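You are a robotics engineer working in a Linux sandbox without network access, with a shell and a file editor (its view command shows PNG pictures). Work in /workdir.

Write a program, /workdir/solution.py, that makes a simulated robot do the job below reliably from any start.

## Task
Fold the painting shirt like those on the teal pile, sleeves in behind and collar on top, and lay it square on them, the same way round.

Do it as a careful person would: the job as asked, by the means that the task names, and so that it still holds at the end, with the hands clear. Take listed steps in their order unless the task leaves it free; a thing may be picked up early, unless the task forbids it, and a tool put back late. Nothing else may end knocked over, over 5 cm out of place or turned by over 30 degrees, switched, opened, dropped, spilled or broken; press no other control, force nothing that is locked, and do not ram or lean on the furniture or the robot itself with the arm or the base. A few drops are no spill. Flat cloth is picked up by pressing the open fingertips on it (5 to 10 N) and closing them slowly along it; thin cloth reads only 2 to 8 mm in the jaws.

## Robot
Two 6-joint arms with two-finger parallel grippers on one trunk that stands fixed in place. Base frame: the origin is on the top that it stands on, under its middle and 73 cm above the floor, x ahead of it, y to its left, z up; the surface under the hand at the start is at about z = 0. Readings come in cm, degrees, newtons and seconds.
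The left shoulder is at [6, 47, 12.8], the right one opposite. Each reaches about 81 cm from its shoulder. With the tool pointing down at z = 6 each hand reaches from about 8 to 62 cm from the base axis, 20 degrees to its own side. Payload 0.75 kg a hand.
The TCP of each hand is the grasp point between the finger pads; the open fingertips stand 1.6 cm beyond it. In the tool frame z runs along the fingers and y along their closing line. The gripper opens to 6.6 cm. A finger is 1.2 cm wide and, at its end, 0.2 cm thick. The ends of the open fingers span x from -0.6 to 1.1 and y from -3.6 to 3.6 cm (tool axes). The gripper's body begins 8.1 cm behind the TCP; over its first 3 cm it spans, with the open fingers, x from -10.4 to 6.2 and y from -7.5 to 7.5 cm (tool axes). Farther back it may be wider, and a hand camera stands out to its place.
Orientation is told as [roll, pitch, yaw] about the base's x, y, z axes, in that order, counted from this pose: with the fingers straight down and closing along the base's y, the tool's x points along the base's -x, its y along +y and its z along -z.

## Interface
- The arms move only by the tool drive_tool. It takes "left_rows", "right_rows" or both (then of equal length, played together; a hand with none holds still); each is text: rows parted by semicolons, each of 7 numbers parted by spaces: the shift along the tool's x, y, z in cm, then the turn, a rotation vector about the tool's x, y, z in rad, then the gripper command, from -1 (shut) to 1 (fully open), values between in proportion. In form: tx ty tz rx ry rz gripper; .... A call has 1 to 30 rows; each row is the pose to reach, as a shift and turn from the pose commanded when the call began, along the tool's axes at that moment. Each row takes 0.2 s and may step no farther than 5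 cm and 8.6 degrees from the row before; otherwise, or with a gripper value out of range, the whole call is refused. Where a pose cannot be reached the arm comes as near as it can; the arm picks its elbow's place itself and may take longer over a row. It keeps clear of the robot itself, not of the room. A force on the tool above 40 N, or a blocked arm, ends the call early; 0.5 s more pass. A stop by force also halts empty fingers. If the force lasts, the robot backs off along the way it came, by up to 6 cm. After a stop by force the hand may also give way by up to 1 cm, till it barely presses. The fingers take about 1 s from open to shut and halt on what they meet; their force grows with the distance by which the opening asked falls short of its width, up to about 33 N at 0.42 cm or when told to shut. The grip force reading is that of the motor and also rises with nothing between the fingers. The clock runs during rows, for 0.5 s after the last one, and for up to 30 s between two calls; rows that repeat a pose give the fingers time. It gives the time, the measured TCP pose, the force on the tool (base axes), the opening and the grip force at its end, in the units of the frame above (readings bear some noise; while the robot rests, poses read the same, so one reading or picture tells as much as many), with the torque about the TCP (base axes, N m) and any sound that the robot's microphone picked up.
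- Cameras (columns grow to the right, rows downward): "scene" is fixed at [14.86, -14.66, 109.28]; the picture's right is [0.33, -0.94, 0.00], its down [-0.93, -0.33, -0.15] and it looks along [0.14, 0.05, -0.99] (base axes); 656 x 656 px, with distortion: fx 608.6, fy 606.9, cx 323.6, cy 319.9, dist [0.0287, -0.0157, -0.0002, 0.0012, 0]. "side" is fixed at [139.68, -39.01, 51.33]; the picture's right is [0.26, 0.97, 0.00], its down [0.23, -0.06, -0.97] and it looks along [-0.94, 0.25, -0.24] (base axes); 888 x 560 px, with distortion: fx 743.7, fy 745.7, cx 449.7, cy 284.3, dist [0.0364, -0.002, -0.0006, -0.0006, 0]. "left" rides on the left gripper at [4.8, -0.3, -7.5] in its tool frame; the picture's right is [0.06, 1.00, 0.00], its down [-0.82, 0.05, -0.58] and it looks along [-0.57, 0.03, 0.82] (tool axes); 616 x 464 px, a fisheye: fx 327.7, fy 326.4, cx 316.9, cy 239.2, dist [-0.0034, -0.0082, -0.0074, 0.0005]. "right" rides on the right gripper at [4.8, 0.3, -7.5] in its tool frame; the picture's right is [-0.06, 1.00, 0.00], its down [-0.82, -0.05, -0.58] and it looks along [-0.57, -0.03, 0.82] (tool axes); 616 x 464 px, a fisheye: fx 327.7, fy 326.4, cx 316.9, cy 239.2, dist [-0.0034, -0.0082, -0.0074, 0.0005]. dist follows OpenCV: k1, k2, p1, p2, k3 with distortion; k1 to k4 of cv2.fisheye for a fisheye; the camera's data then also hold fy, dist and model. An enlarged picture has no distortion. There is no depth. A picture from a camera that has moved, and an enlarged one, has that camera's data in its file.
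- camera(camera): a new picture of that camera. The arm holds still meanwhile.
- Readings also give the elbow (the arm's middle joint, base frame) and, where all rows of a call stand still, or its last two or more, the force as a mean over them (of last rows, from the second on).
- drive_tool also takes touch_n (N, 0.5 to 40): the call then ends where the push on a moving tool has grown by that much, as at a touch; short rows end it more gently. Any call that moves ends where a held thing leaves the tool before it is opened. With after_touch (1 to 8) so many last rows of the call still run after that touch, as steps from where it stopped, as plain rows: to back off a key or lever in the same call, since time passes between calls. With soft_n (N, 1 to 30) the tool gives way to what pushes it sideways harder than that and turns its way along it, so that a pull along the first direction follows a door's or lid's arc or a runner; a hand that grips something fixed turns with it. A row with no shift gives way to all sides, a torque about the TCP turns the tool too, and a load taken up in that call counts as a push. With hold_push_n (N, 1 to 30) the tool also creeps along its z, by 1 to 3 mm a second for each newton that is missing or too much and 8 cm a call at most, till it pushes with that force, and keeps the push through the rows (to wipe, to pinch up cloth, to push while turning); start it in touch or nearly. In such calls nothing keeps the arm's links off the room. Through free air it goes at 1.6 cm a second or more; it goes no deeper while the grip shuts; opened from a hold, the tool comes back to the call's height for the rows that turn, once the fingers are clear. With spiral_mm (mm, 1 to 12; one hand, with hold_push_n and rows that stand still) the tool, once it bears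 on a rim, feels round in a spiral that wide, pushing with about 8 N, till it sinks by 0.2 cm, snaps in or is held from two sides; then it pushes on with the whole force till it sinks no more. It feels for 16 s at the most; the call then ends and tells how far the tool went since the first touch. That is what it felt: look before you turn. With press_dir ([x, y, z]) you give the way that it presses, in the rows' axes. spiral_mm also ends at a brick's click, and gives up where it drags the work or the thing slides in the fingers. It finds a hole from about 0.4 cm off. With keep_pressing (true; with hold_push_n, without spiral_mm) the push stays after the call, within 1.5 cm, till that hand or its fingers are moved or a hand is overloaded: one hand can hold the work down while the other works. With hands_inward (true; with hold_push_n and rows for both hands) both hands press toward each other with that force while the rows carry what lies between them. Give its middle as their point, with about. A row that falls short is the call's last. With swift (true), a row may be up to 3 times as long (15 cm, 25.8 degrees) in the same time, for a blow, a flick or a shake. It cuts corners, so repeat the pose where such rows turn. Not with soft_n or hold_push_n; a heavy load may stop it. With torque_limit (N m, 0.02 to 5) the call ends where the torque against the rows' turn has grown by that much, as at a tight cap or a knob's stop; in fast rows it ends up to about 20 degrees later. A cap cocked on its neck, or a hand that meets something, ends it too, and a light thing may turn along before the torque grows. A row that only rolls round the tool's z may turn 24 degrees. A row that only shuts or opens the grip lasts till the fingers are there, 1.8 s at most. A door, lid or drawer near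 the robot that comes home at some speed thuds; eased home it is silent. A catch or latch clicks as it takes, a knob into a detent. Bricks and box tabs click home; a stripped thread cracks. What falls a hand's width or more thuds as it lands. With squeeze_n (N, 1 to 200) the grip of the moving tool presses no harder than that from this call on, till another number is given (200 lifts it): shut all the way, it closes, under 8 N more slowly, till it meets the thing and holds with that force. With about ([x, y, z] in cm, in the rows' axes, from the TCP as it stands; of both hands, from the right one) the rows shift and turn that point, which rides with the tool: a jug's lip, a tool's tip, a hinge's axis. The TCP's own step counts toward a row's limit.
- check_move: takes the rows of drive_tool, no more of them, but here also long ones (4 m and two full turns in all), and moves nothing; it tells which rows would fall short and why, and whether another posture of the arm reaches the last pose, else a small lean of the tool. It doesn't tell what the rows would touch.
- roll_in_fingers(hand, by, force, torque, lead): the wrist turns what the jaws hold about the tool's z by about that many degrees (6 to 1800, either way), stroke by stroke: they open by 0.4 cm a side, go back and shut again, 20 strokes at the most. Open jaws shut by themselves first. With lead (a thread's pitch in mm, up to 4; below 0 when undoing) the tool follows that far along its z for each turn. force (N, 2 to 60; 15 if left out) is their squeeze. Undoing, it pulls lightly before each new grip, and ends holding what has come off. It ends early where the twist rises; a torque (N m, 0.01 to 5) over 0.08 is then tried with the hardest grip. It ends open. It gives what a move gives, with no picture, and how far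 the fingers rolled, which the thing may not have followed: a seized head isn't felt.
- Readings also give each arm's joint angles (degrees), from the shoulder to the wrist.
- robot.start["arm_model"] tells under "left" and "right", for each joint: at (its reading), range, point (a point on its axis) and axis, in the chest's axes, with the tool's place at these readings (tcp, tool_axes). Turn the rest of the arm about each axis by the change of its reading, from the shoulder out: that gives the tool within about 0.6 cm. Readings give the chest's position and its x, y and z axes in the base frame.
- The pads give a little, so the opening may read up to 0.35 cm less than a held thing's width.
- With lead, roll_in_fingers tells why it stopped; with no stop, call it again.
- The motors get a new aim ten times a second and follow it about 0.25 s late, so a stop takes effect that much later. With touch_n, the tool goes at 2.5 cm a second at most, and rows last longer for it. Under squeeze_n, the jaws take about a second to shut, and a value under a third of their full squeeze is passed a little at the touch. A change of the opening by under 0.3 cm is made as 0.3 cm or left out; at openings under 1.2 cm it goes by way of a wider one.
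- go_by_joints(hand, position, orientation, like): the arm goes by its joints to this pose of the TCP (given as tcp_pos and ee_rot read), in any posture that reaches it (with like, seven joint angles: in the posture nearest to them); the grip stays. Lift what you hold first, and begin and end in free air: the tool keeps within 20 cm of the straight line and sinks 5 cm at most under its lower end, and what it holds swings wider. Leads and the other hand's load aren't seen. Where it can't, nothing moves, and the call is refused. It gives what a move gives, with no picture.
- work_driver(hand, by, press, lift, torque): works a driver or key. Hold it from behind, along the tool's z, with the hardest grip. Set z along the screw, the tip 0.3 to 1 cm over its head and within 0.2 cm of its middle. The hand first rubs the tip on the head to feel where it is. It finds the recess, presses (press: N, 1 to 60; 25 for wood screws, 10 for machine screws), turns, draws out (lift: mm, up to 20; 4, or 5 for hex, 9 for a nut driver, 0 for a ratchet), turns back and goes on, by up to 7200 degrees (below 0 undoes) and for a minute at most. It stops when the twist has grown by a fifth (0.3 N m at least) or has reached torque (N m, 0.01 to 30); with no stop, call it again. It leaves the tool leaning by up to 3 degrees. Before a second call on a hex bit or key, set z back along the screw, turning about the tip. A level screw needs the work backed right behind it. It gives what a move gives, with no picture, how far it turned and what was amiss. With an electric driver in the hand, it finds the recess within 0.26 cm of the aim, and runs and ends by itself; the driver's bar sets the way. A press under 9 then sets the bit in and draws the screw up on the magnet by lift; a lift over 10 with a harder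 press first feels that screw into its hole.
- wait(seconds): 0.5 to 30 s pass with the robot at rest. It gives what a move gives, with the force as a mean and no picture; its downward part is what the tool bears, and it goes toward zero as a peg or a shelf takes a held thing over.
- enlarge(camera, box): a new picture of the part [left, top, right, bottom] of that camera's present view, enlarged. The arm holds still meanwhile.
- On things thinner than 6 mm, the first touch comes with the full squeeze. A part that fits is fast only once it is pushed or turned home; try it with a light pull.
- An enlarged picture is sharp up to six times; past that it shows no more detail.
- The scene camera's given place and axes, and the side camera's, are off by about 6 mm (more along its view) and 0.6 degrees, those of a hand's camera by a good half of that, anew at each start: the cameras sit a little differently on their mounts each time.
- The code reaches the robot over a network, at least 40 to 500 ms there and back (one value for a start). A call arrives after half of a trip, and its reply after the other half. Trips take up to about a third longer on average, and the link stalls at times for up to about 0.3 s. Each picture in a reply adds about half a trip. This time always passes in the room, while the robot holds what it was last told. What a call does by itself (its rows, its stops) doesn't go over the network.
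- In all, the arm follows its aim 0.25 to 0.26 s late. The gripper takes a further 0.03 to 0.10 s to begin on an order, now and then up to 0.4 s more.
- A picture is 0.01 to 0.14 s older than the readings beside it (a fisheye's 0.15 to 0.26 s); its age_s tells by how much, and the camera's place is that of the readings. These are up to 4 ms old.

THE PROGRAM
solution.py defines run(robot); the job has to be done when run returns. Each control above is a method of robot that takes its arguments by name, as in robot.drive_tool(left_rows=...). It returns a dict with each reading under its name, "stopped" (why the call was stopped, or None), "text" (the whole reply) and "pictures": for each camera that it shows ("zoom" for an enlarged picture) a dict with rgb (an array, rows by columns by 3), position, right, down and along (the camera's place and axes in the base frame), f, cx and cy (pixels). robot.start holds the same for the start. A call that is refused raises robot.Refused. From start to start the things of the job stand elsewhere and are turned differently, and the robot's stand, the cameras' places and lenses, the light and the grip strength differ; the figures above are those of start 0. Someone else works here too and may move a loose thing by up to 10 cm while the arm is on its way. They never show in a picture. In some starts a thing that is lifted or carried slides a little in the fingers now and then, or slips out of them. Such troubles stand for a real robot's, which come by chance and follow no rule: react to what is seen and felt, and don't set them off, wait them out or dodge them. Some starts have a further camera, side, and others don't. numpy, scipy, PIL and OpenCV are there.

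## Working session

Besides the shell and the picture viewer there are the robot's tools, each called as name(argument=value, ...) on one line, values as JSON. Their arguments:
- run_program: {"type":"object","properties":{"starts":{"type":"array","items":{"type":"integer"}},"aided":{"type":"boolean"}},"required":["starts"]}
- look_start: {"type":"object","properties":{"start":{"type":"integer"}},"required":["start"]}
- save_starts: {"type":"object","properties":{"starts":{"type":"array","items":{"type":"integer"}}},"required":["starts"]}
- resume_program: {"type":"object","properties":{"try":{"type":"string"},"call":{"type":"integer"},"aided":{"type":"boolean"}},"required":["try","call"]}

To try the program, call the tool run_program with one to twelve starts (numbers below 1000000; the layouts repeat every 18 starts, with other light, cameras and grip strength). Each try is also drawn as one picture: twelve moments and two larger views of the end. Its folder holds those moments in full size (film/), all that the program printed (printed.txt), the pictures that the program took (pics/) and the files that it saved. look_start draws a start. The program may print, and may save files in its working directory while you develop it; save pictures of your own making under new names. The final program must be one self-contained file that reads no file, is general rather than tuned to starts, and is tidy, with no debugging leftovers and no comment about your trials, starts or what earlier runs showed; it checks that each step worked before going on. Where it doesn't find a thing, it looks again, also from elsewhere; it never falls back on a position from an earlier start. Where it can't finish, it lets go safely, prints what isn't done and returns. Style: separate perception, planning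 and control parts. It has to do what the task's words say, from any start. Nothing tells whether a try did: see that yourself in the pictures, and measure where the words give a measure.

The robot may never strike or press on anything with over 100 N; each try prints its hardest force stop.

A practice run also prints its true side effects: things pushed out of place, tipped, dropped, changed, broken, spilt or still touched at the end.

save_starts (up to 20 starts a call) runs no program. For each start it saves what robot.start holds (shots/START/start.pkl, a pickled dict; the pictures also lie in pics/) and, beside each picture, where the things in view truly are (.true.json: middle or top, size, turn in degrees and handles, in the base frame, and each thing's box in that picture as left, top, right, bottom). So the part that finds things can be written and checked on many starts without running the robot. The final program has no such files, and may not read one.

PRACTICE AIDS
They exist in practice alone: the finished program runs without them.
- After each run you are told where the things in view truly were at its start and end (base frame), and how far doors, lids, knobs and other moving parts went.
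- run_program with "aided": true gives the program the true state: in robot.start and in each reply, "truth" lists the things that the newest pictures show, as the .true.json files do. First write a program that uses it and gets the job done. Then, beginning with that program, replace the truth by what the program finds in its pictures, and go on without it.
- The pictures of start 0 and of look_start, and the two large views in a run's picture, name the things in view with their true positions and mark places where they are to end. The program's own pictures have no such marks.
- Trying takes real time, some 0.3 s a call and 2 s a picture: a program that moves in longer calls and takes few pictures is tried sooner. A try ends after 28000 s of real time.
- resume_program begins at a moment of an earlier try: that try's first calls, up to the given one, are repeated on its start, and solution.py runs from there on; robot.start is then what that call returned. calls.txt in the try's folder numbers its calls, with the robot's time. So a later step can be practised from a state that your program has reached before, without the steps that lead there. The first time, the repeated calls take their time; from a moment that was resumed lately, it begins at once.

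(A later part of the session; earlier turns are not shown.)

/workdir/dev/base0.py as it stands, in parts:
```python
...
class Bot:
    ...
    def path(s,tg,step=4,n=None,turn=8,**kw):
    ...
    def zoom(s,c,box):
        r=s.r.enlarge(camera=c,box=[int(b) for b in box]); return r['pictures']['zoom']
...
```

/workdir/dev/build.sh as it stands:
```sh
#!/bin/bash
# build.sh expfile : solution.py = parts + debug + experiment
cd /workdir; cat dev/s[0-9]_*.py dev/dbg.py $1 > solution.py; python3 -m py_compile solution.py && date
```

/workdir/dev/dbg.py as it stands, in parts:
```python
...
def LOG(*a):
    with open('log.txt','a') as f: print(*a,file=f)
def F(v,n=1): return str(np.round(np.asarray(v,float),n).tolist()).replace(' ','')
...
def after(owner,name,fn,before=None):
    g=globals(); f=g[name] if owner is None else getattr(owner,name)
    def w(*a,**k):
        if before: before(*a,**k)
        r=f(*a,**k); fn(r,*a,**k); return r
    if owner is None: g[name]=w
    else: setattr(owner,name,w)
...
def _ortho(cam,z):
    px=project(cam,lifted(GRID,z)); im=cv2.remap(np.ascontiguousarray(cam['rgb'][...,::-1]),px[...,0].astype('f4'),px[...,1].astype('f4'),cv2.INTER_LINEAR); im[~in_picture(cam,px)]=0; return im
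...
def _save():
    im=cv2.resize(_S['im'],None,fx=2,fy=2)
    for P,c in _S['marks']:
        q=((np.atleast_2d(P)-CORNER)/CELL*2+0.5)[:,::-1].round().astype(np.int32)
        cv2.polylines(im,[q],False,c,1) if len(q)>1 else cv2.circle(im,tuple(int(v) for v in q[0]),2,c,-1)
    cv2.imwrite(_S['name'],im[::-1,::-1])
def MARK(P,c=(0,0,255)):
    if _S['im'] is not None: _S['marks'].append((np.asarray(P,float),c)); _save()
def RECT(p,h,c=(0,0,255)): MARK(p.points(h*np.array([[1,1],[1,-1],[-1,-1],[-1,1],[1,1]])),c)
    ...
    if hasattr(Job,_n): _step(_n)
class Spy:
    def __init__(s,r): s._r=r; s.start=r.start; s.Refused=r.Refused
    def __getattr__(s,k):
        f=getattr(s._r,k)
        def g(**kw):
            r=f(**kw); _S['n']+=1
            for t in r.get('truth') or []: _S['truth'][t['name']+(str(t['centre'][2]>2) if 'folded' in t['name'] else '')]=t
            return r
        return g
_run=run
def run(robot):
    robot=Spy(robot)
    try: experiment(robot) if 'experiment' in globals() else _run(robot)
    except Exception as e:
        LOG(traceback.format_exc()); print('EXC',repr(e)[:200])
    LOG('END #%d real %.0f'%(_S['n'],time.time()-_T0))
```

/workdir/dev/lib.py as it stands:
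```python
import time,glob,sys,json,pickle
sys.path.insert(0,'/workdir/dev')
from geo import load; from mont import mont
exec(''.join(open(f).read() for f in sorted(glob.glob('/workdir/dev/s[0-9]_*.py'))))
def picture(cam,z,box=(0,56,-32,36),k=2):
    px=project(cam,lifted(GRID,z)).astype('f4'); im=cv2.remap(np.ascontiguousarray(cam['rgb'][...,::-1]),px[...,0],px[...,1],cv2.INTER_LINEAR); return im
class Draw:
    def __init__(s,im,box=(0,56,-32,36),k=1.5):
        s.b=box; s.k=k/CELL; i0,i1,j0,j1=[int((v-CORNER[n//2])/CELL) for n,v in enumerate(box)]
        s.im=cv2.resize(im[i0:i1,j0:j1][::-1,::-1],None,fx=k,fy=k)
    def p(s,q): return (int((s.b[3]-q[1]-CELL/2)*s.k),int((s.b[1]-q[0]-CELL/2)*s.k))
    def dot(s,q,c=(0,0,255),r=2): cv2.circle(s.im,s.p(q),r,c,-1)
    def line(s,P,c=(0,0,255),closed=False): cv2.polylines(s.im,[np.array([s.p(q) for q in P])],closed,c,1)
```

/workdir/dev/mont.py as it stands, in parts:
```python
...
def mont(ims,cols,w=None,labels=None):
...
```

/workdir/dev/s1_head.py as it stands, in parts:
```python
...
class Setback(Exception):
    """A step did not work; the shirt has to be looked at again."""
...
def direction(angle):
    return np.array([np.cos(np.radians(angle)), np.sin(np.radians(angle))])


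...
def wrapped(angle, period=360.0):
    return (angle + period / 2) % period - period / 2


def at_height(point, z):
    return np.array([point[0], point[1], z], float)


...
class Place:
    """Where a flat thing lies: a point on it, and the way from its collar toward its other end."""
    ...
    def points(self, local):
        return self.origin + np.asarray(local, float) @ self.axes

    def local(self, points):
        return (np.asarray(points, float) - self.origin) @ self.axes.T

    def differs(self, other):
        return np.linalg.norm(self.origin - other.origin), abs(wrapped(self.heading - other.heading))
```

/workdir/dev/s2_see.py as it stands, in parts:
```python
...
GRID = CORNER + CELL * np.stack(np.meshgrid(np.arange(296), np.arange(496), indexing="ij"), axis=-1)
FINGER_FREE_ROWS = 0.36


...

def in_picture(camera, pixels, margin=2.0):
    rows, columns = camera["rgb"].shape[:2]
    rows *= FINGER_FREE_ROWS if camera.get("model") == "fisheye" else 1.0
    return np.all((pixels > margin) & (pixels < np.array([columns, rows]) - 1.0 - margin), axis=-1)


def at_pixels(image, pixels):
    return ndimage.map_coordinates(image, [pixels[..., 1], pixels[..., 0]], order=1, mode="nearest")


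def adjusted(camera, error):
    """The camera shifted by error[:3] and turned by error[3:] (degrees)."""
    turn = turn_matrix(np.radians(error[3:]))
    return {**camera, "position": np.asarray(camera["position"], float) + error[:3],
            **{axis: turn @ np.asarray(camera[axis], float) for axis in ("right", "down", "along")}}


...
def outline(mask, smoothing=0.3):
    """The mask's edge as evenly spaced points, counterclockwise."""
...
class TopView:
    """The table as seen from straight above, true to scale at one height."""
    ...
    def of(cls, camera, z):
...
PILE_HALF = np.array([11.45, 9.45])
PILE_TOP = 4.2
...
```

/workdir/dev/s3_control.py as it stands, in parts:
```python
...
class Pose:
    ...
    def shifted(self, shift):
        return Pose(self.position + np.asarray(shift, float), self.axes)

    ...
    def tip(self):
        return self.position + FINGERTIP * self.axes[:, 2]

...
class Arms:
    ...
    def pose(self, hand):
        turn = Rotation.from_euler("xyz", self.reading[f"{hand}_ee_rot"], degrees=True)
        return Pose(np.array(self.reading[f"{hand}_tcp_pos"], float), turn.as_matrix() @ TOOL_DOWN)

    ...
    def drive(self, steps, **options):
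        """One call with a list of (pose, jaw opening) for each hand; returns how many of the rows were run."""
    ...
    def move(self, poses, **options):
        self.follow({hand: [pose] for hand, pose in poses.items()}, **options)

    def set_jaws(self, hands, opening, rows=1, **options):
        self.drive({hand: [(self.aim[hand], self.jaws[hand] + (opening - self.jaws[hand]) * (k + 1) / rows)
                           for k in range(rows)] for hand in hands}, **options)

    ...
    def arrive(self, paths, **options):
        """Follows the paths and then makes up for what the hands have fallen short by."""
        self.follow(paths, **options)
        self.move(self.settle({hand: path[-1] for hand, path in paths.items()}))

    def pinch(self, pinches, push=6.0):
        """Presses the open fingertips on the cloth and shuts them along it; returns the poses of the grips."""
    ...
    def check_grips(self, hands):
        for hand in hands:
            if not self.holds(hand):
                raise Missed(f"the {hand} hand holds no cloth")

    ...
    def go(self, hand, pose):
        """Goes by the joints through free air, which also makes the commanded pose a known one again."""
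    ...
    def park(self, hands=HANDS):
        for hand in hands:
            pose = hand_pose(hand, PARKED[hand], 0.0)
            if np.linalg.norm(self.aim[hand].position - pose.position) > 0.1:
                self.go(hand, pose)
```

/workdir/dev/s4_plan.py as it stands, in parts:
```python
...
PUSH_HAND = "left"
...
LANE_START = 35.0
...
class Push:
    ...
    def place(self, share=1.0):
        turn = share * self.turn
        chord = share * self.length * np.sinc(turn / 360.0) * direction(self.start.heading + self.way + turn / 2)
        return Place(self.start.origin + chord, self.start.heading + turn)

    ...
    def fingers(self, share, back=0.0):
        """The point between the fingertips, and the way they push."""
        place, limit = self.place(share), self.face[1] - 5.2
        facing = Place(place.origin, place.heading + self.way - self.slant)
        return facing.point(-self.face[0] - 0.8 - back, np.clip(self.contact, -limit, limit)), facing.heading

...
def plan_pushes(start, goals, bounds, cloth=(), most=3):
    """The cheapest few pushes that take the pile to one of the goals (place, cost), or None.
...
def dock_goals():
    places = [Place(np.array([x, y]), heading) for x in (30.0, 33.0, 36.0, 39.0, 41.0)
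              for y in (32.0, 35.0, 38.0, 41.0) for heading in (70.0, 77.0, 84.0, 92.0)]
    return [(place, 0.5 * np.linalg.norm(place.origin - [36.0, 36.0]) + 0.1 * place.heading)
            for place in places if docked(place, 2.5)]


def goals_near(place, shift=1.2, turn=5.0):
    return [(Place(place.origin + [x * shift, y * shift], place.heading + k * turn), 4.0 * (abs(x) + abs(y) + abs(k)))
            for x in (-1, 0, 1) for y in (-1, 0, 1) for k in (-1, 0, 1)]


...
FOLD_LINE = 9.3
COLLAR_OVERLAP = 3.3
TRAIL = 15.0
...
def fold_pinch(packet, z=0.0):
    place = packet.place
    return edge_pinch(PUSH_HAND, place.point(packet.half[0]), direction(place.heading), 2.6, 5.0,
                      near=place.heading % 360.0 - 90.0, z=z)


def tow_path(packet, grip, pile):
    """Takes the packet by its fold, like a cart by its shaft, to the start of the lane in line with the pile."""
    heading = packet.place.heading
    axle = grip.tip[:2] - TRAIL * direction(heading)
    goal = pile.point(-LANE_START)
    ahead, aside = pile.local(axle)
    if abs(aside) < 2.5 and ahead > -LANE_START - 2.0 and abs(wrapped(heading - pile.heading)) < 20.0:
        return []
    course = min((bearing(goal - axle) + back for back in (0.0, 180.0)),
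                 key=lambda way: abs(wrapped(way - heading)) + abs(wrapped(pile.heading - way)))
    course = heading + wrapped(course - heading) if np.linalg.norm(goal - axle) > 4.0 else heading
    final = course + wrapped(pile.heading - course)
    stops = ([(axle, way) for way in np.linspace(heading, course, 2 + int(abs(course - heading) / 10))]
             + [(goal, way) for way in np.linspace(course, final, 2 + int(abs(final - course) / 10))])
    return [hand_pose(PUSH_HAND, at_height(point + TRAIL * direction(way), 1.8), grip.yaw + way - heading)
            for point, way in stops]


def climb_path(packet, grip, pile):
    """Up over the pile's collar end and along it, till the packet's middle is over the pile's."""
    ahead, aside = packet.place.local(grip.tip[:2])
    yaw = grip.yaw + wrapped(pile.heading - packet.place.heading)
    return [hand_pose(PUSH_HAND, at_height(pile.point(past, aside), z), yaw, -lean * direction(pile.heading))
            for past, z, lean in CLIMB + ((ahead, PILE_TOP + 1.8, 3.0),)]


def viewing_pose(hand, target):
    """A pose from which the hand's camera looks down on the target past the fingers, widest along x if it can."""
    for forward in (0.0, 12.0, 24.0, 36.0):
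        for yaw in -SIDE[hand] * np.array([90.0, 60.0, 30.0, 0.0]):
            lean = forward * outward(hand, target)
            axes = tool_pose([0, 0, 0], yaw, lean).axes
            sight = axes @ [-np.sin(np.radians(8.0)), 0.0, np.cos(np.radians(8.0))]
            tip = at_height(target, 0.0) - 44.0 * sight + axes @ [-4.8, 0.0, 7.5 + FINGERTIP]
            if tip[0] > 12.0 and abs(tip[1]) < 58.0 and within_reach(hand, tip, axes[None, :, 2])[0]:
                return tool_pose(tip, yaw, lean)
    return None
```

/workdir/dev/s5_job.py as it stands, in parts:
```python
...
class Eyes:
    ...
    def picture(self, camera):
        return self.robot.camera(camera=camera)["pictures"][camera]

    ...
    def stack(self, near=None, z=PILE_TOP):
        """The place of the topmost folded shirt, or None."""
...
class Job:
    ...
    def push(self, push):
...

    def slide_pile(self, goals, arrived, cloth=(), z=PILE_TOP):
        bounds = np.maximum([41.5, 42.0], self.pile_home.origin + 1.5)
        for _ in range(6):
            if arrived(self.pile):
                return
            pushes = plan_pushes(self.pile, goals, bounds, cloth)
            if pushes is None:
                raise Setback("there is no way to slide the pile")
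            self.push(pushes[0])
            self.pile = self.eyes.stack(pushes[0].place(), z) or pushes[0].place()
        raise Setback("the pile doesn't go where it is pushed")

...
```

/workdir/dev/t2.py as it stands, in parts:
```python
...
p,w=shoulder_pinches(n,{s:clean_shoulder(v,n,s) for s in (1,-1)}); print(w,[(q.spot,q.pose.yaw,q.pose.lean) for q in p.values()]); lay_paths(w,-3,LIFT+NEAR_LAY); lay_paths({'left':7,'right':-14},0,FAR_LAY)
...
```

View /workdir/dev/m1.png

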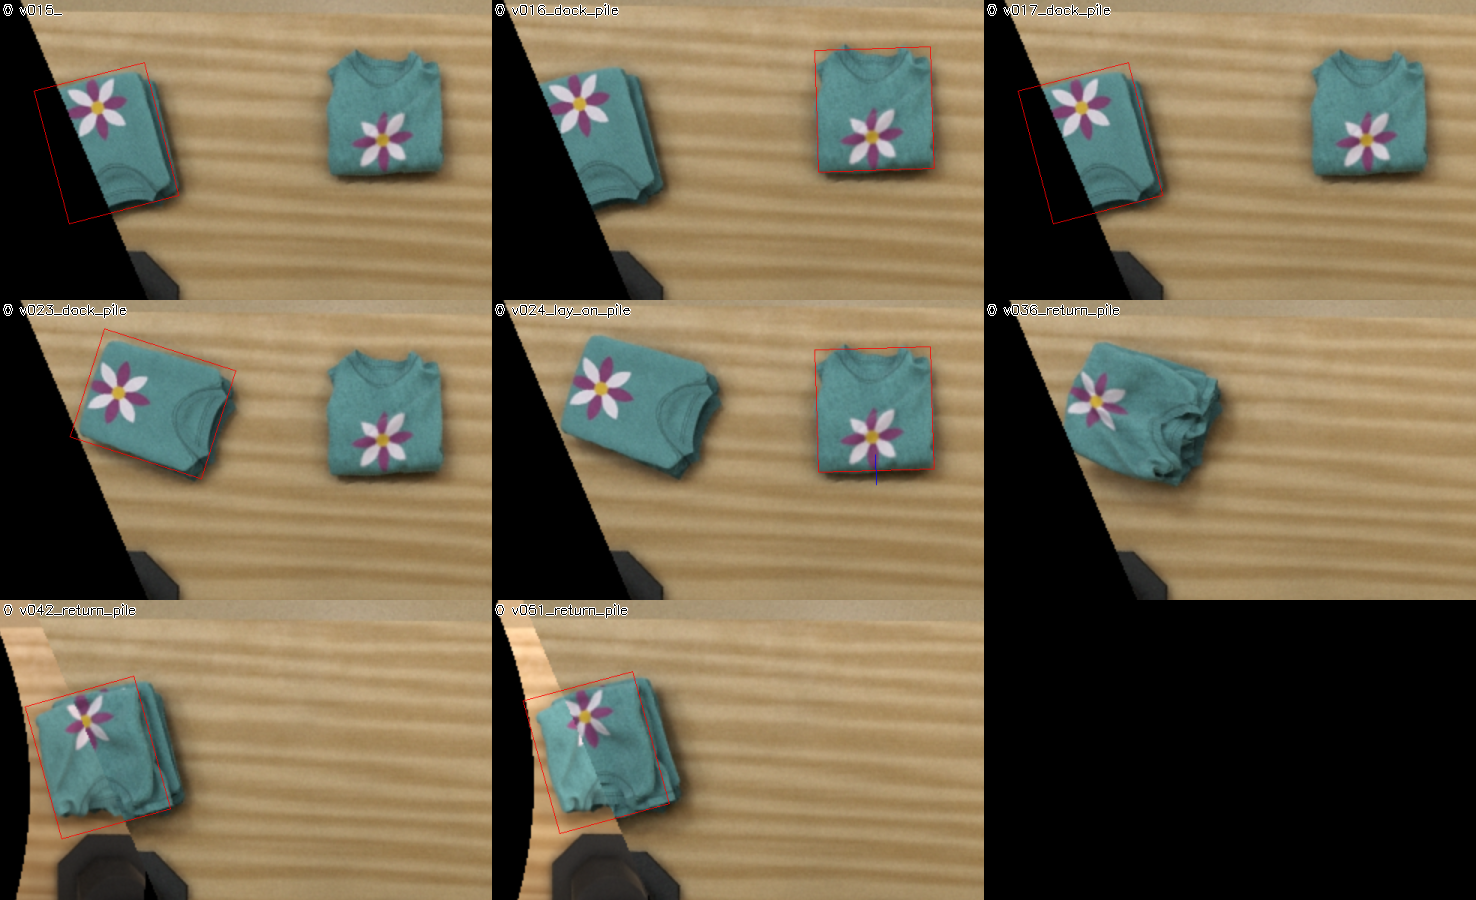

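```bash
cd /workdir; ls runs/041_start0/pics | tail -n 14 | grep png; python3 - <<'E'
import cv2,glob,numpy as np
z=sorted(glob.glob('runs/041_start0/pics/*zoom.png'))[-1]; l=sorted(glob.glob('runs/041_start0/pics/*left.png'))[-1]
f=cv2.imread('runs/041_start0/film.png')
a=cv2.imread(z); b=cv2.imread(l)[:232,150:450]; b=cv2.resize(b,None,fx=2.5,fy=2.5,interpolation=cv2.INTER_CUBIC)
import sys; sys.path.insert(0,'dev'); from mont import mont
cv2.imwrite('dev/m1.png',mont([a,b],2))
E
```

```text
113_scene.png
126_scene.png
133_scene.png
135_left.png
143_scene.png
145_left.png
147_zoom.png
```

View /workdir/dev/m1.png

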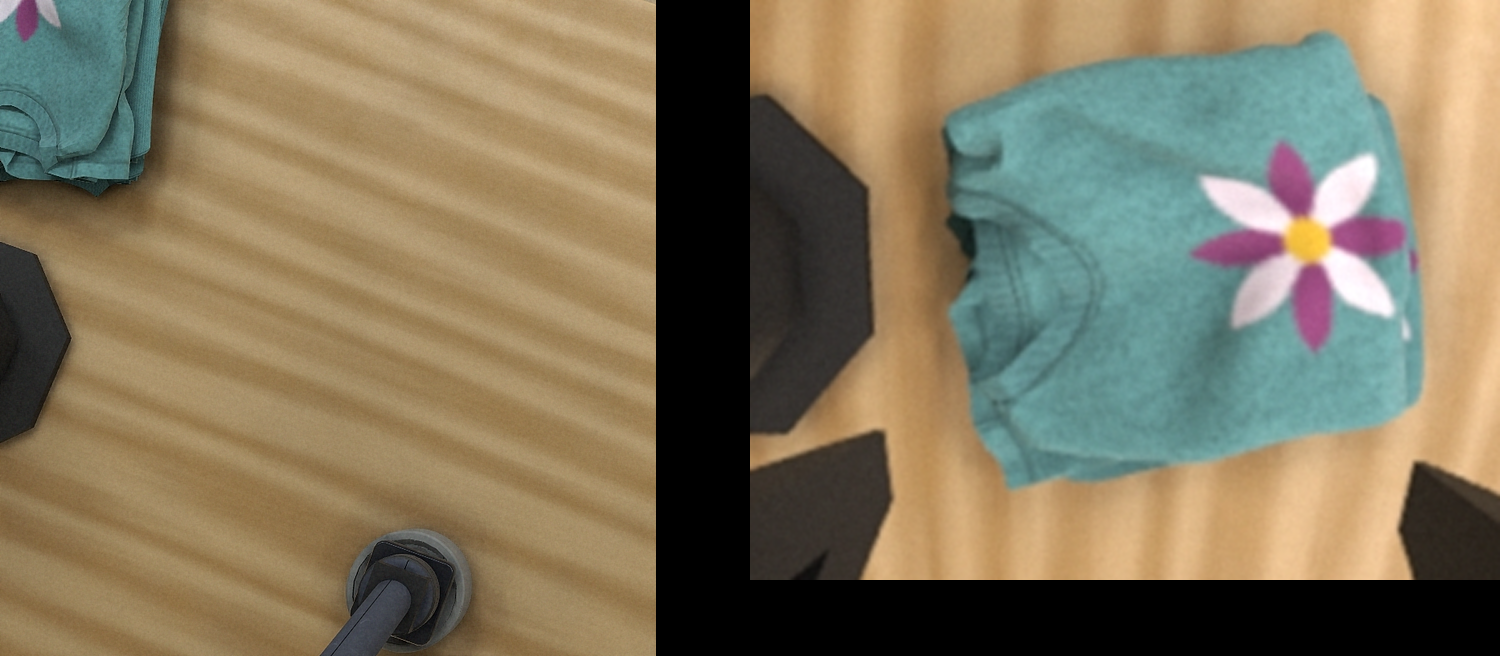

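```bash
cd /workdir; ls runs/041_start0/pics | tail -n 8; ls runs/041_start0/film; B=22,56,22,60 S=2 C=2 python3 dev/b.py 041 return 0; python3 - <<'E'
import cv2,glob,numpy as np,sys
sys.path.insert(0,'dev'); from mont import mont
a=cv2.imread('dev/m1.png'); a=a[:,:a.shape[1]//2]
b=cv2.imread('runs/041_start0/pics/126_scene.png')[0:200,0:200]; b=cv2.resize(b,None,fx=3,fy=3,interpolation=cv2.INTER_CUBIC)
cv2.imwrite('dev/m1.png',mont([a,b],2))
E
```

```text
135_left.json
135_left.png
143_scene.json
143_scene.png
145_left.json
145_left.png
147_zoom.json
147_zoom.png
00_135s.png
01_148s.png
02_159s.png
03_172s.png
04_173s.png
05_174s.png
06_187s.png
07_188s.png
08_215s.png
09_229s.png
10_242s.png
11_251s.png
```

View /workdir/dev/m1.png

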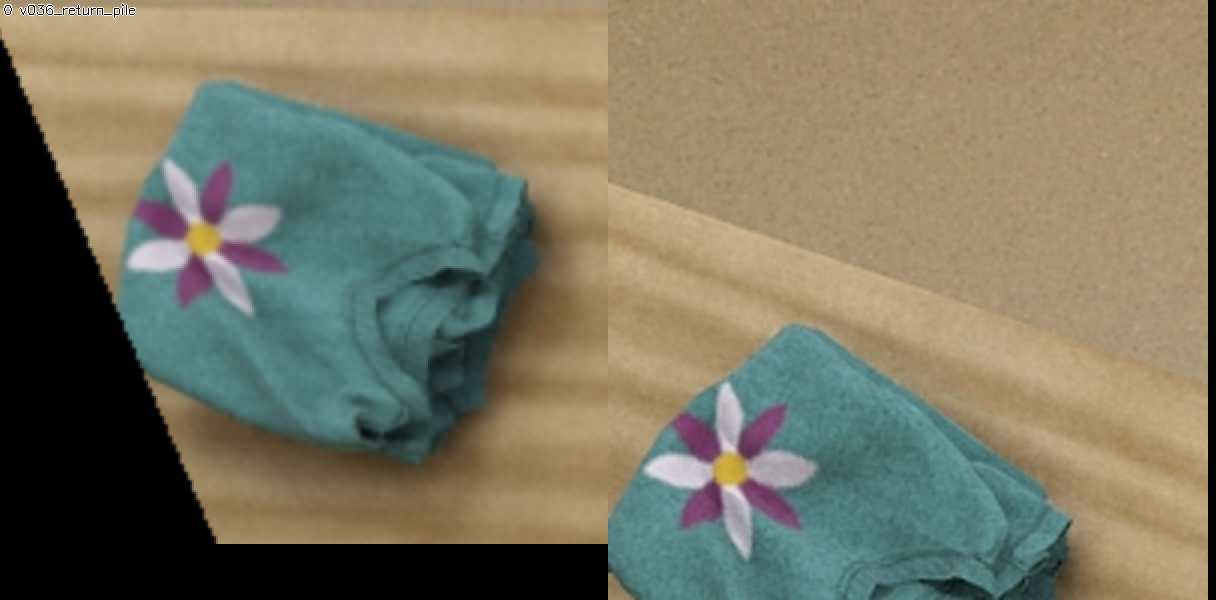

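```bash
cd /workdir; cat > dev/ed.py <<'E'
def sub(f,old,new,end=None):
    s=open(f).read()
    if end: old=s[s.index(old):s.index(end,s.index(old))]
    assert s.count(old)==1,(f,old,s.count(old))
    open(f,'w').write(s.replace(old,new))
def tail(f,start,new):
    s=open(f).read(); open(f,'w').write(s[:s.index(start)]+new)
S1,S2,S3,S4,S5,DBG=['/workdir/dev/%s.py'%n for n in('s1_head','s2_see','s3_control','s4_plan','s5_job','dbg')]
E
cd dev; python3 - <<'E'
from ed import *
sub(S2,"FINGER_FREE_ROWS = 0.36\n","")
sub(S2,"def in_picture(",'''def in_picture(camera, pixels, margin=2.0):
    """Which pixels lie in the picture and, for a hand's camera, beside or between its open fingers."""
    rows, columns = camera["rgb"].shape[:2]
    shown = np.all((pixels > margin) & (pixels < np.array([columns, rows]) - 1.0 - margin), axis=-1)
    if camera.get("model") == "fisheye":
        aside, below = np.abs(pixels[..., 0] - camera["cx"]), pixels[..., 1] - camera["cy"]
        shown &= (below + margin < np.clip(0.4 * aside - 104.0, -74.0, -15.0)) | (aside + margin < 58.0 + 0.16 * below)
    return shown


''',"def at_pixels")
sub(S4,"- 44.0 * sight","- distance * sight")
sub(S4,"for forward in (0.0, 12.0, 24.0, 36.0):","for distance, forward in ((54.0, 0.0), (45.0, 0.0), (45.0, 12.0), (45.0, 24.0), (45.0, 36.0)):")
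sub(S4,"COLLAR_OVERLAP = 3.3","COLLAR_OVERLAP = 5.0")
sub(S1,"    def differs(",'''    def moved_like(self, before, after):
        """This place after the rigid motion that takes before to after."""
        return Place(after.points(before.local(self.origin)), self.heading + after.heading - before.heading)

    def differs(''')
sub(S5,"    def slide_pile(",'''    def slide_pile(self, goals, arrived, top, cloth=(), z=PILE_TOP):
        """Pushes the pile till it has arrived, following it by the shirt on its top, whose place is given."""
        bounds = np.maximum([41.5, 42.0], self.pile_home.origin + 1.5)
        for _ in range(6):
            if arrived(self.pile):
                return
            pushes = plan_pushes(self.pile, goals, bounds, cloth)
            if pushes is None:
                raise Setback("there is no way to slide the pile")
            self.push(pushes[0])
            expected = top.moved_like(self.pile, pushes[0].place())
            found = self.eyes.stack(expected, z) or expected
            self.pile, top = self.pile.moved_like(top, found), found
        raise Setback("the pile doesn't go where it is pushed")

    def dock_pile(self):
        _, mask = self.packet()
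        self.pile = self.pile_home = self.eyes.stack(self.pile)
        self.slide_pile(dock_goals(), docked, self.pile, outline(mask)[::4])

    def lay_on_pile(self):
        packet, _ = self.packet()
        grip = self.pinch({PUSH_HAND: fold_pinch(packet)})[PUSH_HAND]
        self.arms.arrive({PUSH_HAND: tow_path(packet, grip, self.pile)}, step=2.5)
        self.peek()
        self.arms.arrive({PUSH_HAND: climb_path(packet, grip, self.pile)}, step=2.5)
        self.peek()
        self.arms.check_grips([PUSH_HAND])
        shift = at_height(direction(self.pile.heading), 0.0)
        self.arms.drive({PUSH_HAND: [(self.arms.aim[PUSH_HAND].shifted(shift * opening / 2), opening)
                                     for opening in (1.5, 3.0)]})
        self.arms.move({PUSH_HAND: self.arms.aim[PUSH_HAND].shifted([0, 0, 9.0])}, step=2.0)

    def peek(self):
        pass

    def return_pile(self):
        top = self.eyes.stack(self.pile, PILE_TOP + 3.0) or self.pile
        self.slide_pile(goals_near(self.pile_home),
                        lambda place: np.all(np.less(place.differs(self.pile_home), (3.0, 15.0))), top, z=PILE_TOP + 3.0)


''',"def run(robot)")
sub(S4,"""    if abs(aside) < 2.5 and ahead > -LANE_START - 2.0 and abs(wrapped(heading - pile.heading)) < 20.0:
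        return []
""","")
sub(S4,"    ahead, aside = pile.local(axle)\n","")
sub(DBG,"class Spy:",'''def REL():
    t=_S['truth'].get('teal painting shirt'); p=_S['truth'].get('folded teal shirtTrue')
    if not t or not p: return ''
    P=Place(np.array(p['centre'][:2]),p['yaw']-90); L=lambda q: F(P.local(np.array(q)[...,:2]))
    return 'REL mid%s hem%s cuffs%s neck%s top%s'%(L(t['centre']),L(t['own_corners'][:2]),L(t['own_corners'][2:]),L(t['neck']),t['top_z'])
def _peek(s):
    _S['step']='peek'; TopView.of(adjusted(s.eyes.picture('scene'),s.eyes.error),1.5 if s.arms.aim['left'].tip[2]<4 else 6.0); RECT(s.pile,PILE_HALF); MARK(s.arms.pose('left').tip[:2]); LOG('peek grip',F(s.pile.local(s.arms.pose('left').tip[:2])),REL())
Job.peek=_peek
def _above(s,name):
    s.arms.park(); s.arms.go('left',viewing_pose('left',s.pile.origin)); s.arms.set_jaws(['left'],6.6); c=s.eyes.picture('left'); s.arms.park()
    _S['im']=_ortho(c,6.0); _S['name']='v%03d_%s.png'%(_S['n'],name); _S['marks']=[]; _save(); LOG(name,REL())
after(Job,'return_pile',lambda r,s: _above(s,'final'),lambda s: _above(s,'laid'))
class Spy:''')
E
cd ..; dev/build.sh dev/none.py; cd dev; python3 t2.py | tail -n 5
```

```text
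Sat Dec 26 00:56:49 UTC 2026
[(array([15.9, 25.5]), 5, array([0., 0.])), (array([42.5, 17. ]), 41, array([32., 40.]))]
[(array([ 18.3, -17.8]), -7, array([0., 0.])), (array([ 43.8, -11.5]), -43, array([ 28., -26.]))]
Place(origin=array([6.19536268, 2.1590326 ]), heading=np.float64(2.877752369574817)) {'width': np.float64(0.13636363636363505), 'bulge': np.float64(0.5000000000000002), 'dent': np.float64(1.1333333333333335), 'length': np.float64(0.13333333333333286)}
Packet(place=Place(origin=array([40.27020771,  2.90690734]), heading=np.float64(-177.89132835823318)), half=array([10.30627977,  9.65041883]), sticking_out=np.float64(0.48035195932033936), hollow=np.float64(1.9279740220213846), flower=array([ 4.6620843 , -0.51041643])) {'length': np.float64(1.0397456641403526), 'width': np.float64(0.1821989327742573), 'sticking out': np.float64(0.3202346395468929), 'hollow': np.float64(0.5508497205775384), 'off the middle': np.float64(0.2552082155372102)}
92.10867164176682 [(array([30.,  3.,  2.]), 92), (array([30.,  3.,  2.]), 92), (array([15.,  2.,  2.]), 84), (array([15.,  4.,  2.]), 83), (array([16.,  7.,  2.]), 74), (array([16.,  9.,  2.]), 64), (array([18., 11.,  2.]), 55), (array([19., 13.,  2.]), 46), (array([21., 15.,  2.]), 36), (array([23., 16.,  2.]), 27), (array([25., 17.,  2.]), 18), (array([28., 17.,  2.]), 9), (array([30., 18.,  2.]), -1), (array([33., 17.,  2.]), -10), (array([33., 20.,  7.]), -10), (array([34., 24., 11.]), -10), (array([35., 30., 11.]), -10), (array([36., 35.,  9.]), -10), (array([37., 40.,  7.]), -10), (array([38., 47.,  6.]), -10)]Traceback (most recent call last):
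  File "/workdir/dev/t2.py", line 12, in <module>
    for h,t in (('right',(16,-14)),('right',(30,-15)),('left',(35,48)),('right',(40,-20))): q=viewing_pose(h,np.array(t,float)); print(q.tip.round(),round(q.yaw),q.lean.round())
                                                                                                                                       ^^^^^
AttributeError: 'NoneType' object has no attribute 'tip'
```

run_program(starts=[0,1,2,3,4,5,6,7,8,9,10,11], aided=true)

```text
start 0: the program ran to its end; ended at 126 s after 60 calls; force stops 0; side effects: none; picture: runs/042_start0/film.png
truly, at the start (base frame, cm): teal painting shirt middle [31.2, 23.9, 3.2], its own corners (two of the hem, then the upper outer ends) [[23.6, 21.7, 0.1], [30.5, 24.1, 0.1], [38.2, 15.3, 0.1], [24.2, 30.2, 0.1]], the middle of its top edge [39.9, 23.5, 0.5], 20% lying open; folded teal shirt middle [34.0, 47.7, 3.1], turned 104.0 degrees; folded teal shirt middle [33.0, 46.5, 1.0], turned 101.0 degrees
truly, at the end (base frame, cm): teal painting shirt middle [24.9, -33.8, 0.6], its own corners (two of the hem, then the upper outer ends) [[43.4, -37.1, 0.2], [27.3, -58.7, 0.2], [7.8, -41.2, 0.8], [31.1, -17.5, 0.1]], the middle of its top edge [12.2, -19.5, 0.2], 87% lying open; folded teal shirt middle [34.0, 47.7, 3.1], turned 104.0 degrees; folded teal shirt middle [33.0, 46.5, 1.0], turned 101.0 degrees
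EXC Setback("the left hand can't reach [ 25.6 -12.    0. ]")

start 1: the program ran to its end; ended at 61 s after 32 calls; force stops 0; side effects: smock is still touched; picture: runs/042_start1/film.png
truly, at the start (base frame, cm): teal painting shirt middle [30.0, 26.1, 3.2], its own corners (two of the hem, then the upper outer ends) [[22.1, 25.6, 0.1], [29.3, 26.5, 0.1], [35.0, 16.3, 0.1], [24.4, 33.8, 0.1]], the middle of its top edge [38.4, 23.9, 0.5], 20% lying open; folded teal shirt middle [30.8, 48.1, 3.1], turned 82.0 degrees; folded teal shirt middle [29.8, 48.5, 1.0], turned 79.0 degrees
truly, at the end (base frame, cm): teal painting shirt middle [29.2, 3.0, 1.5], its own corners (two of the hem, then the upper outer ends) [[21.1, 15.7, 0.2], [27.3, 5.8, 0.1], [27.9, -18.2, 0.1], [33.3, 25.1, 0.3]], the middle of its top edge [40.9, 0.4, 0.2], 43% lying open; folded teal shirt middle [29.8, 48.5, 1.0], turned 79.0 degrees; folded teal shirt middle [30.8, 48.1, 3.1], turned 82.0 degrees
EXC Missed('the left hand holds no cloth')

start 2: the program ran to its end; ended at 183 s after 79 calls; force stops 0; side effects: none; picture: runs/042_start2/film.png
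truly, at the start (base frame, cm): teal painting shirt middle [16.0, 6.2, 3.2], its own corners (two of the hem, then the upper outer ends) [[8.3, 4.5, 0.1], [15.3, 6.4, 0.1], [22.5, -2.8, 0.1], [9.4, 12.9, 0.1]], the middle of its top edge [24.7, 5.3, 0.5], 20% lying open; folded teal shirt middle [31.0, 43.1, 3.1], turned 78.0 degrees; folded teal shirt middle [30.0, 43.3, 1.0], turned 75.0 degrees
truly, at the end (base frame, cm): teal painting shirt middle [22.6, 2.5, 0.4], its own corners (two of the hem, then the upper outer ends) [[44.9, 17.8, 1.0], [44.7, -12.1, 1.6], [13.6, -19.7, 0.6], [16.1, 14.6, 0.1]], the middle of its top edge [3.2, 2.7, 0.2], 93% lying open; folded teal shirt middle [30.0, 43.3, 1.0], turned 75.0 degrees; folded teal shirt middle [31.0, 43.1, 3.1], turned 78.0 degrees
EXC Setback("the shirt doesn't lie open")

start 3: the program ran to its end; ended at 165 s after 76 calls; force stops 0; side effects: none; picture: runs/042_start3/film.png
truly, at the start (base frame, cm): teal painting shirt middle [25.5, 18.0, 3.2], its own corners (two of the hem, then the upper outer ends) [[17.6, 19.1, 0.1], [24.9, 18.4, 0.1], [28.4, 7.3, 0.1], [21.6, 26.6, 0.1]], the middle of its top edge [33.2, 14.1, 0.5], 21% lying open; folded teal shirt middle [39.3, 34.9, 3.1], turned 84.0 degrees; folded teal shirt middle [38.3, 35.2, 1.0], turned 81.0 degrees
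truly, at the end (base frame, cm): teal painting shirt middle [22.6, -13.9, 0.8], its own corners (two of the hem, then the upper outer ends) [[45.9, -15.0, 0.6], [28.6, -38.2, 1.5], [14.8, -24.7, 0.3], [22.9, 8.2, 0.1]], the middle of its top edge [5.8, -5.8, 0.2], 79% lying open; folded teal shirt middle [39.3, 34.9, 3.1], turned 84.0 degrees; folded teal shirt middle [38.3, 35.2, 1.0], turned 81.0 degrees
EXC Setback("the shirt doesn't lie open")

start 4: the program ran to its end; ended at 166 s after 79 calls; force stops 0; side effects: none; picture: runs/042_start4/film.png
truly, at the start (base frame, cm): teal painting shirt middle [21.5, 17.4, 3.2], its own corners (two of the hem, then the upper outer ends) [[13.6, 17.7, 0.1], [20.9, 17.8, 0.1], [25.4, 7.1, 0.1], [16.8, 25.6, 0.1]], the middle of its top edge [29.6, 14.3, 0.5], 20% lying open; folded teal shirt middle [31.0, 38.4, 3.1], turned 88.0 degrees; folded teal shirt middle [30.0, 38.3, 1.0], turned 85.0 degrees
truly, at the end (base frame, cm): teal painting shirt middle [21.9, -1.3, 0.4], its own corners (two of the hem, then the upper outer ends) [[44.5, 14.5, 1.0], [44.8, -17.0, 0.3], [12.8, -19.0, 0.1], [14.1, 15.5, 0.1]], the middle of its top edge [2.4, -1.5, 0.2], 95% lying open; folded teal shirt middle [30.0, 38.3, 1.0], turned 85.0 degrees; folded teal shirt middle [31.0, 38.4, 3.1], turned 88.0 degrees
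EXC Setback("the shirt doesn't lie open")

start 5: the program ran to its end; ended at 145 s after 64 calls; force stops 0; side effects: none; picture: runs/042_start5/film.png
truly, at the start (base frame, cm): teal painting shirt middle [32.0, 9.0, 3.2], its own corners (two of the hem, then the upper outer ends) [[24.1, 8.9, 0.1], [31.4, 9.4, 0.1], [36.6, -1.0, 0.1], [26.8, 16.9, 0.1]], the middle of its top edge [40.3, 6.4, 0.5], 20% lying open; folded teal shirt middle [28.5, 34.7, 3.1], turned 80.0 degrees; folded teal shirt middle [27.5, 35.0, 1.0], turned 77.0 degrees
truly, at the end (base frame, cm): teal painting shirt middle [20.3, -12.6, 0.4], its own corners (two of the hem, then the upper outer ends) [[47.6, -13.9, 0.2], [27.9, -38.3, 1.1], [2.9, -22.1, 0.7], [26.3, 10.4, 0.1]], the middle of its top edge [4.5, -0.7, 0.2], 96% lying open; folded teal shirt middle [28.5, 34.7, 3.1], turned 80.0 degrees; folded teal shirt middle [27.5, 35.0, 1.0], turned 77.0 degrees; scented lotus leaflet middle [9.3, 84.8, 8.3], turned 90.0 degrees
EXC Setback("the right hand can't reach [ -2.  -15.4   0. ]")

start 6: the program ran to its end; ended at 125 s after 64 calls; force stops 0; side effects: none; picture: runs/042_start6/film.png
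truly, at the start (base frame, cm): teal painting shirt middle [27.3, 27.1, 3.2], its own corners (two of the hem, then the upper outer ends) [[19.9, 29.9, 0.1], [26.9, 27.7, 0.1], [27.9, 16.1, 0.1], [25.4, 36.4, 0.1]], the middle of its top edge [34.1, 21.7, 0.5], 20% lying open; folded teal shirt middle [41.0, 52.1, 3.1], turned 99.0 degrees; folded teal shirt middle [39.9, 51.0, 1.0], turned 96.0 degrees
truly, at the end (base frame, cm): teal painting shirt middle [23.3, -14.6, 0.7], its own corners (two of the hem, then the upper outer ends) [[43.0, -17.2, 0.6], [27.0, -36.9, 0.8], [8.2, -22.3, 0.5], [27.9, 3.6, 0.1]], the middle of its top edge [8.5, -2.6, 1.2], 77% lying open; folded teal shirt middle [41.0, 52.1, 3.1], turned 99.0 degrees; folded teal shirt middle [39.9, 51.0, 1.0], turned 96.0 degrees
EXC Missed('the right hand holds no cloth')

start 7: the program ran to its end; ended at 69 s after 36 calls; force stops 0; side effects: smock is still touched; picture: runs/042_start7/film.png
truly, at the start (base frame, cm): teal painting shirt middle [34.7, 10.2, 3.2], its own corners (two of the hem, then the upper outer ends) [[27.2, 13.0, 0.1], [34.2, 10.8, 0.1], [35.2, -0.8, 0.1], [32.8, 19.5, 0.1]], the middle of its top edge [41.4, 4.7, 0.5], 20% lying open; folded teal shirt middle [32.5, 35.8, 3.1], turned 82.0 degrees; folded teal shirt middle [31.5, 36.2, 1.0], turned 79.0 degrees
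truly, at the end (base frame, cm): teal painting shirt middle [46.0, 9.5, 20.2], its own corners (two of the hem, then the upper outer ends) [[47.1, 16.9, 6.2], [44.0, 14.4, 0.2], [44.7, 6.4, 6.8], [50.0, 10.7, 36.6]], the middle of its top edge [40.5, 7.2, 31.6], 11% lying open
EXC Missed('the right hand holds no cloth')

start 8: the program ran to its end; ended at 173 s after 79 calls; force stops 0; side effects: none; picture: runs/042_start8/film.png
truly, at the start (base frame, cm): teal painting shirt middle [22.6, 19.9, 3.2], its own corners (two of the hem, then the upper outer ends) [[14.7, 19.4, 0.1], [21.9, 20.3, 0.1], [27.7, 10.2, 0.1], [17.0, 27.5, 0.1]], the middle of its top edge [31.0, 17.8, 0.5], 20% lying open; folded teal shirt middle [38.3, 40.7, 3.1], turned 94.0 degrees; folded teal shirt middle [37.1, 40.1, 1.0], turned 91.0 degrees
truly, at the end (base frame, cm): teal painting shirt middle [22.5, 0.5, 0.4], its own corners (two of the hem, then the upper outer ends) [[44.9, 16.5, 0.9], [45.1, -14.1, 1.3], [15.4, -16.6, 0.1], [14.7, 14.9, 0.2]], the middle of its top edge [2.5, 0.4, 0.2], 92% lying open; folded teal shirt middle [37.1, 40.1, 1.0], turned 91.0 degrees; folded teal shirt middle [38.3, 40.7, 3.1], turned 94.0 degrees
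EXC Setback("the shirt doesn't lie open")

start 9: the program ran to its end; ended at 140 s after 64 calls; force stops 0; side effects: none; picture: runs/042_start9/film.png
truly, at the start (base frame, cm): teal painting shirt middle [27.6, 25.2, 3.2], its own corners (two of the hem, then the upper outer ends) [[19.8, 23.6, 0.1], [26.8, 25.4, 0.1], [33.9, 16.1, 0.1], [21.0, 32.0, 0.1]], the middle of its top edge [36.2, 24.1, 0.5], 20% lying open; folded teal shirt middle [38.9, 50.9, 3.1], turned 66.0 degrees; folded teal shirt middle [38.0, 50.5, 1.0], turned 63.0 degrees
truly, at the end (base frame, cm): teal painting shirt middle [20.5, -11.3, 0.5], its own corners (two of the hem, then the upper outer ends) [[45.0, -14.1, 0.2], [27.4, -36.4, 1.9], [5.0, -20.0, 0.1], [26.4, 10.6, 0.1]], the middle of its top edge [5.3, 0.3, 0.2], 92% lying open; folded teal shirt middle [38.9, 50.9, 3.1], turned 66.0 degrees; folded teal shirt middle [38.0, 50.5, 1.0], turned 63.0 degrees
EXC Setback("the right hand can't reach [ -0.1 -15.5   0. ]")

start 10: the program ran to its end; ended at 180 s after 79 calls; force stops 0; side effects: none; picture: runs/042_start10/film.png
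truly, at the start (base frame, cm): teal painting shirt middle [19.6, 10.9, 3.2], its own corners (two of the hem, then the upper outer ends) [[12.2, 13.8, 0.1], [19.1, 11.5, 0.1], [19.9, -0.1, 0.1], [17.8, 20.2, 0.1]], the middle of its top edge [26.2, 5.4, 0.5], 21% lying open; folded teal shirt middle [32.5, 46.0, 3.1], turned 92.0 degrees; folded teal shirt middle [31.5, 45.6, 1.0], turned 89.0 degrees
truly, at the end (base frame, cm): teal painting shirt middle [25.0, 0.4, 0.4], its own corners (two of the hem, then the upper outer ends) [[47.4, 15.0, 0.5], [47.6, -14.2, 1.4], [17.5, -18.7, 0.1], [16.1, 22.0, 0.1]], the middle of its top edge [5.0, -0.2, 0.2], 97% lying open; folded teal shirt middle [31.5, 45.6, 1.0], turned 89.0 degrees; folded teal shirt middle [32.5, 46.0, 3.1], turned 92.0 degrees
EXC Setback("the shirt doesn't lie open")

start 11: the program ran to its end; ended at 170 s after 76 calls; force stops 0; side effects: none; picture: runs/042_start11/film.png
truly, at the start (base frame, cm): teal painting shirt middle [23.2, 17.7, 3.2], its own corners (two of the hem, then the upper outer ends) [[15.4, 19.3, 0.1], [22.7, 18.2, 0.1], [25.5, 6.9, 0.1], [19.8, 26.6, 0.1]], the middle of its top edge [30.8, 13.4, 0.5], 20% lying open; folded teal shirt middle [32.1, 39.4, 3.1], turned 110.0 degrees; folded teal shirt middle [31.2, 38.5, 1.0], turned 107.0 degrees
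truly, at the end (base frame, cm): teal painting shirt middle [21.3, -13.6, 0.5], its own corners (two of the hem, then the upper outer ends) [[48.2, -15.9, 1.1], [29.1, -39.3, 0.9], [4.7, -22.0, 0.1], [25.0, 4.8, 0.1]], the middle of its top edge [5.4, -1.8, 0.2], 94% lying open; folded teal shirt middle [32.1, 39.4, 3.1], turned 110.0 degrees; folded teal shirt middle [31.2, 38.5, 1.0], turned 107.0 degrees
EXC Setback("the right hand can't reach [ -0.4 -14.5   0. ]")
```

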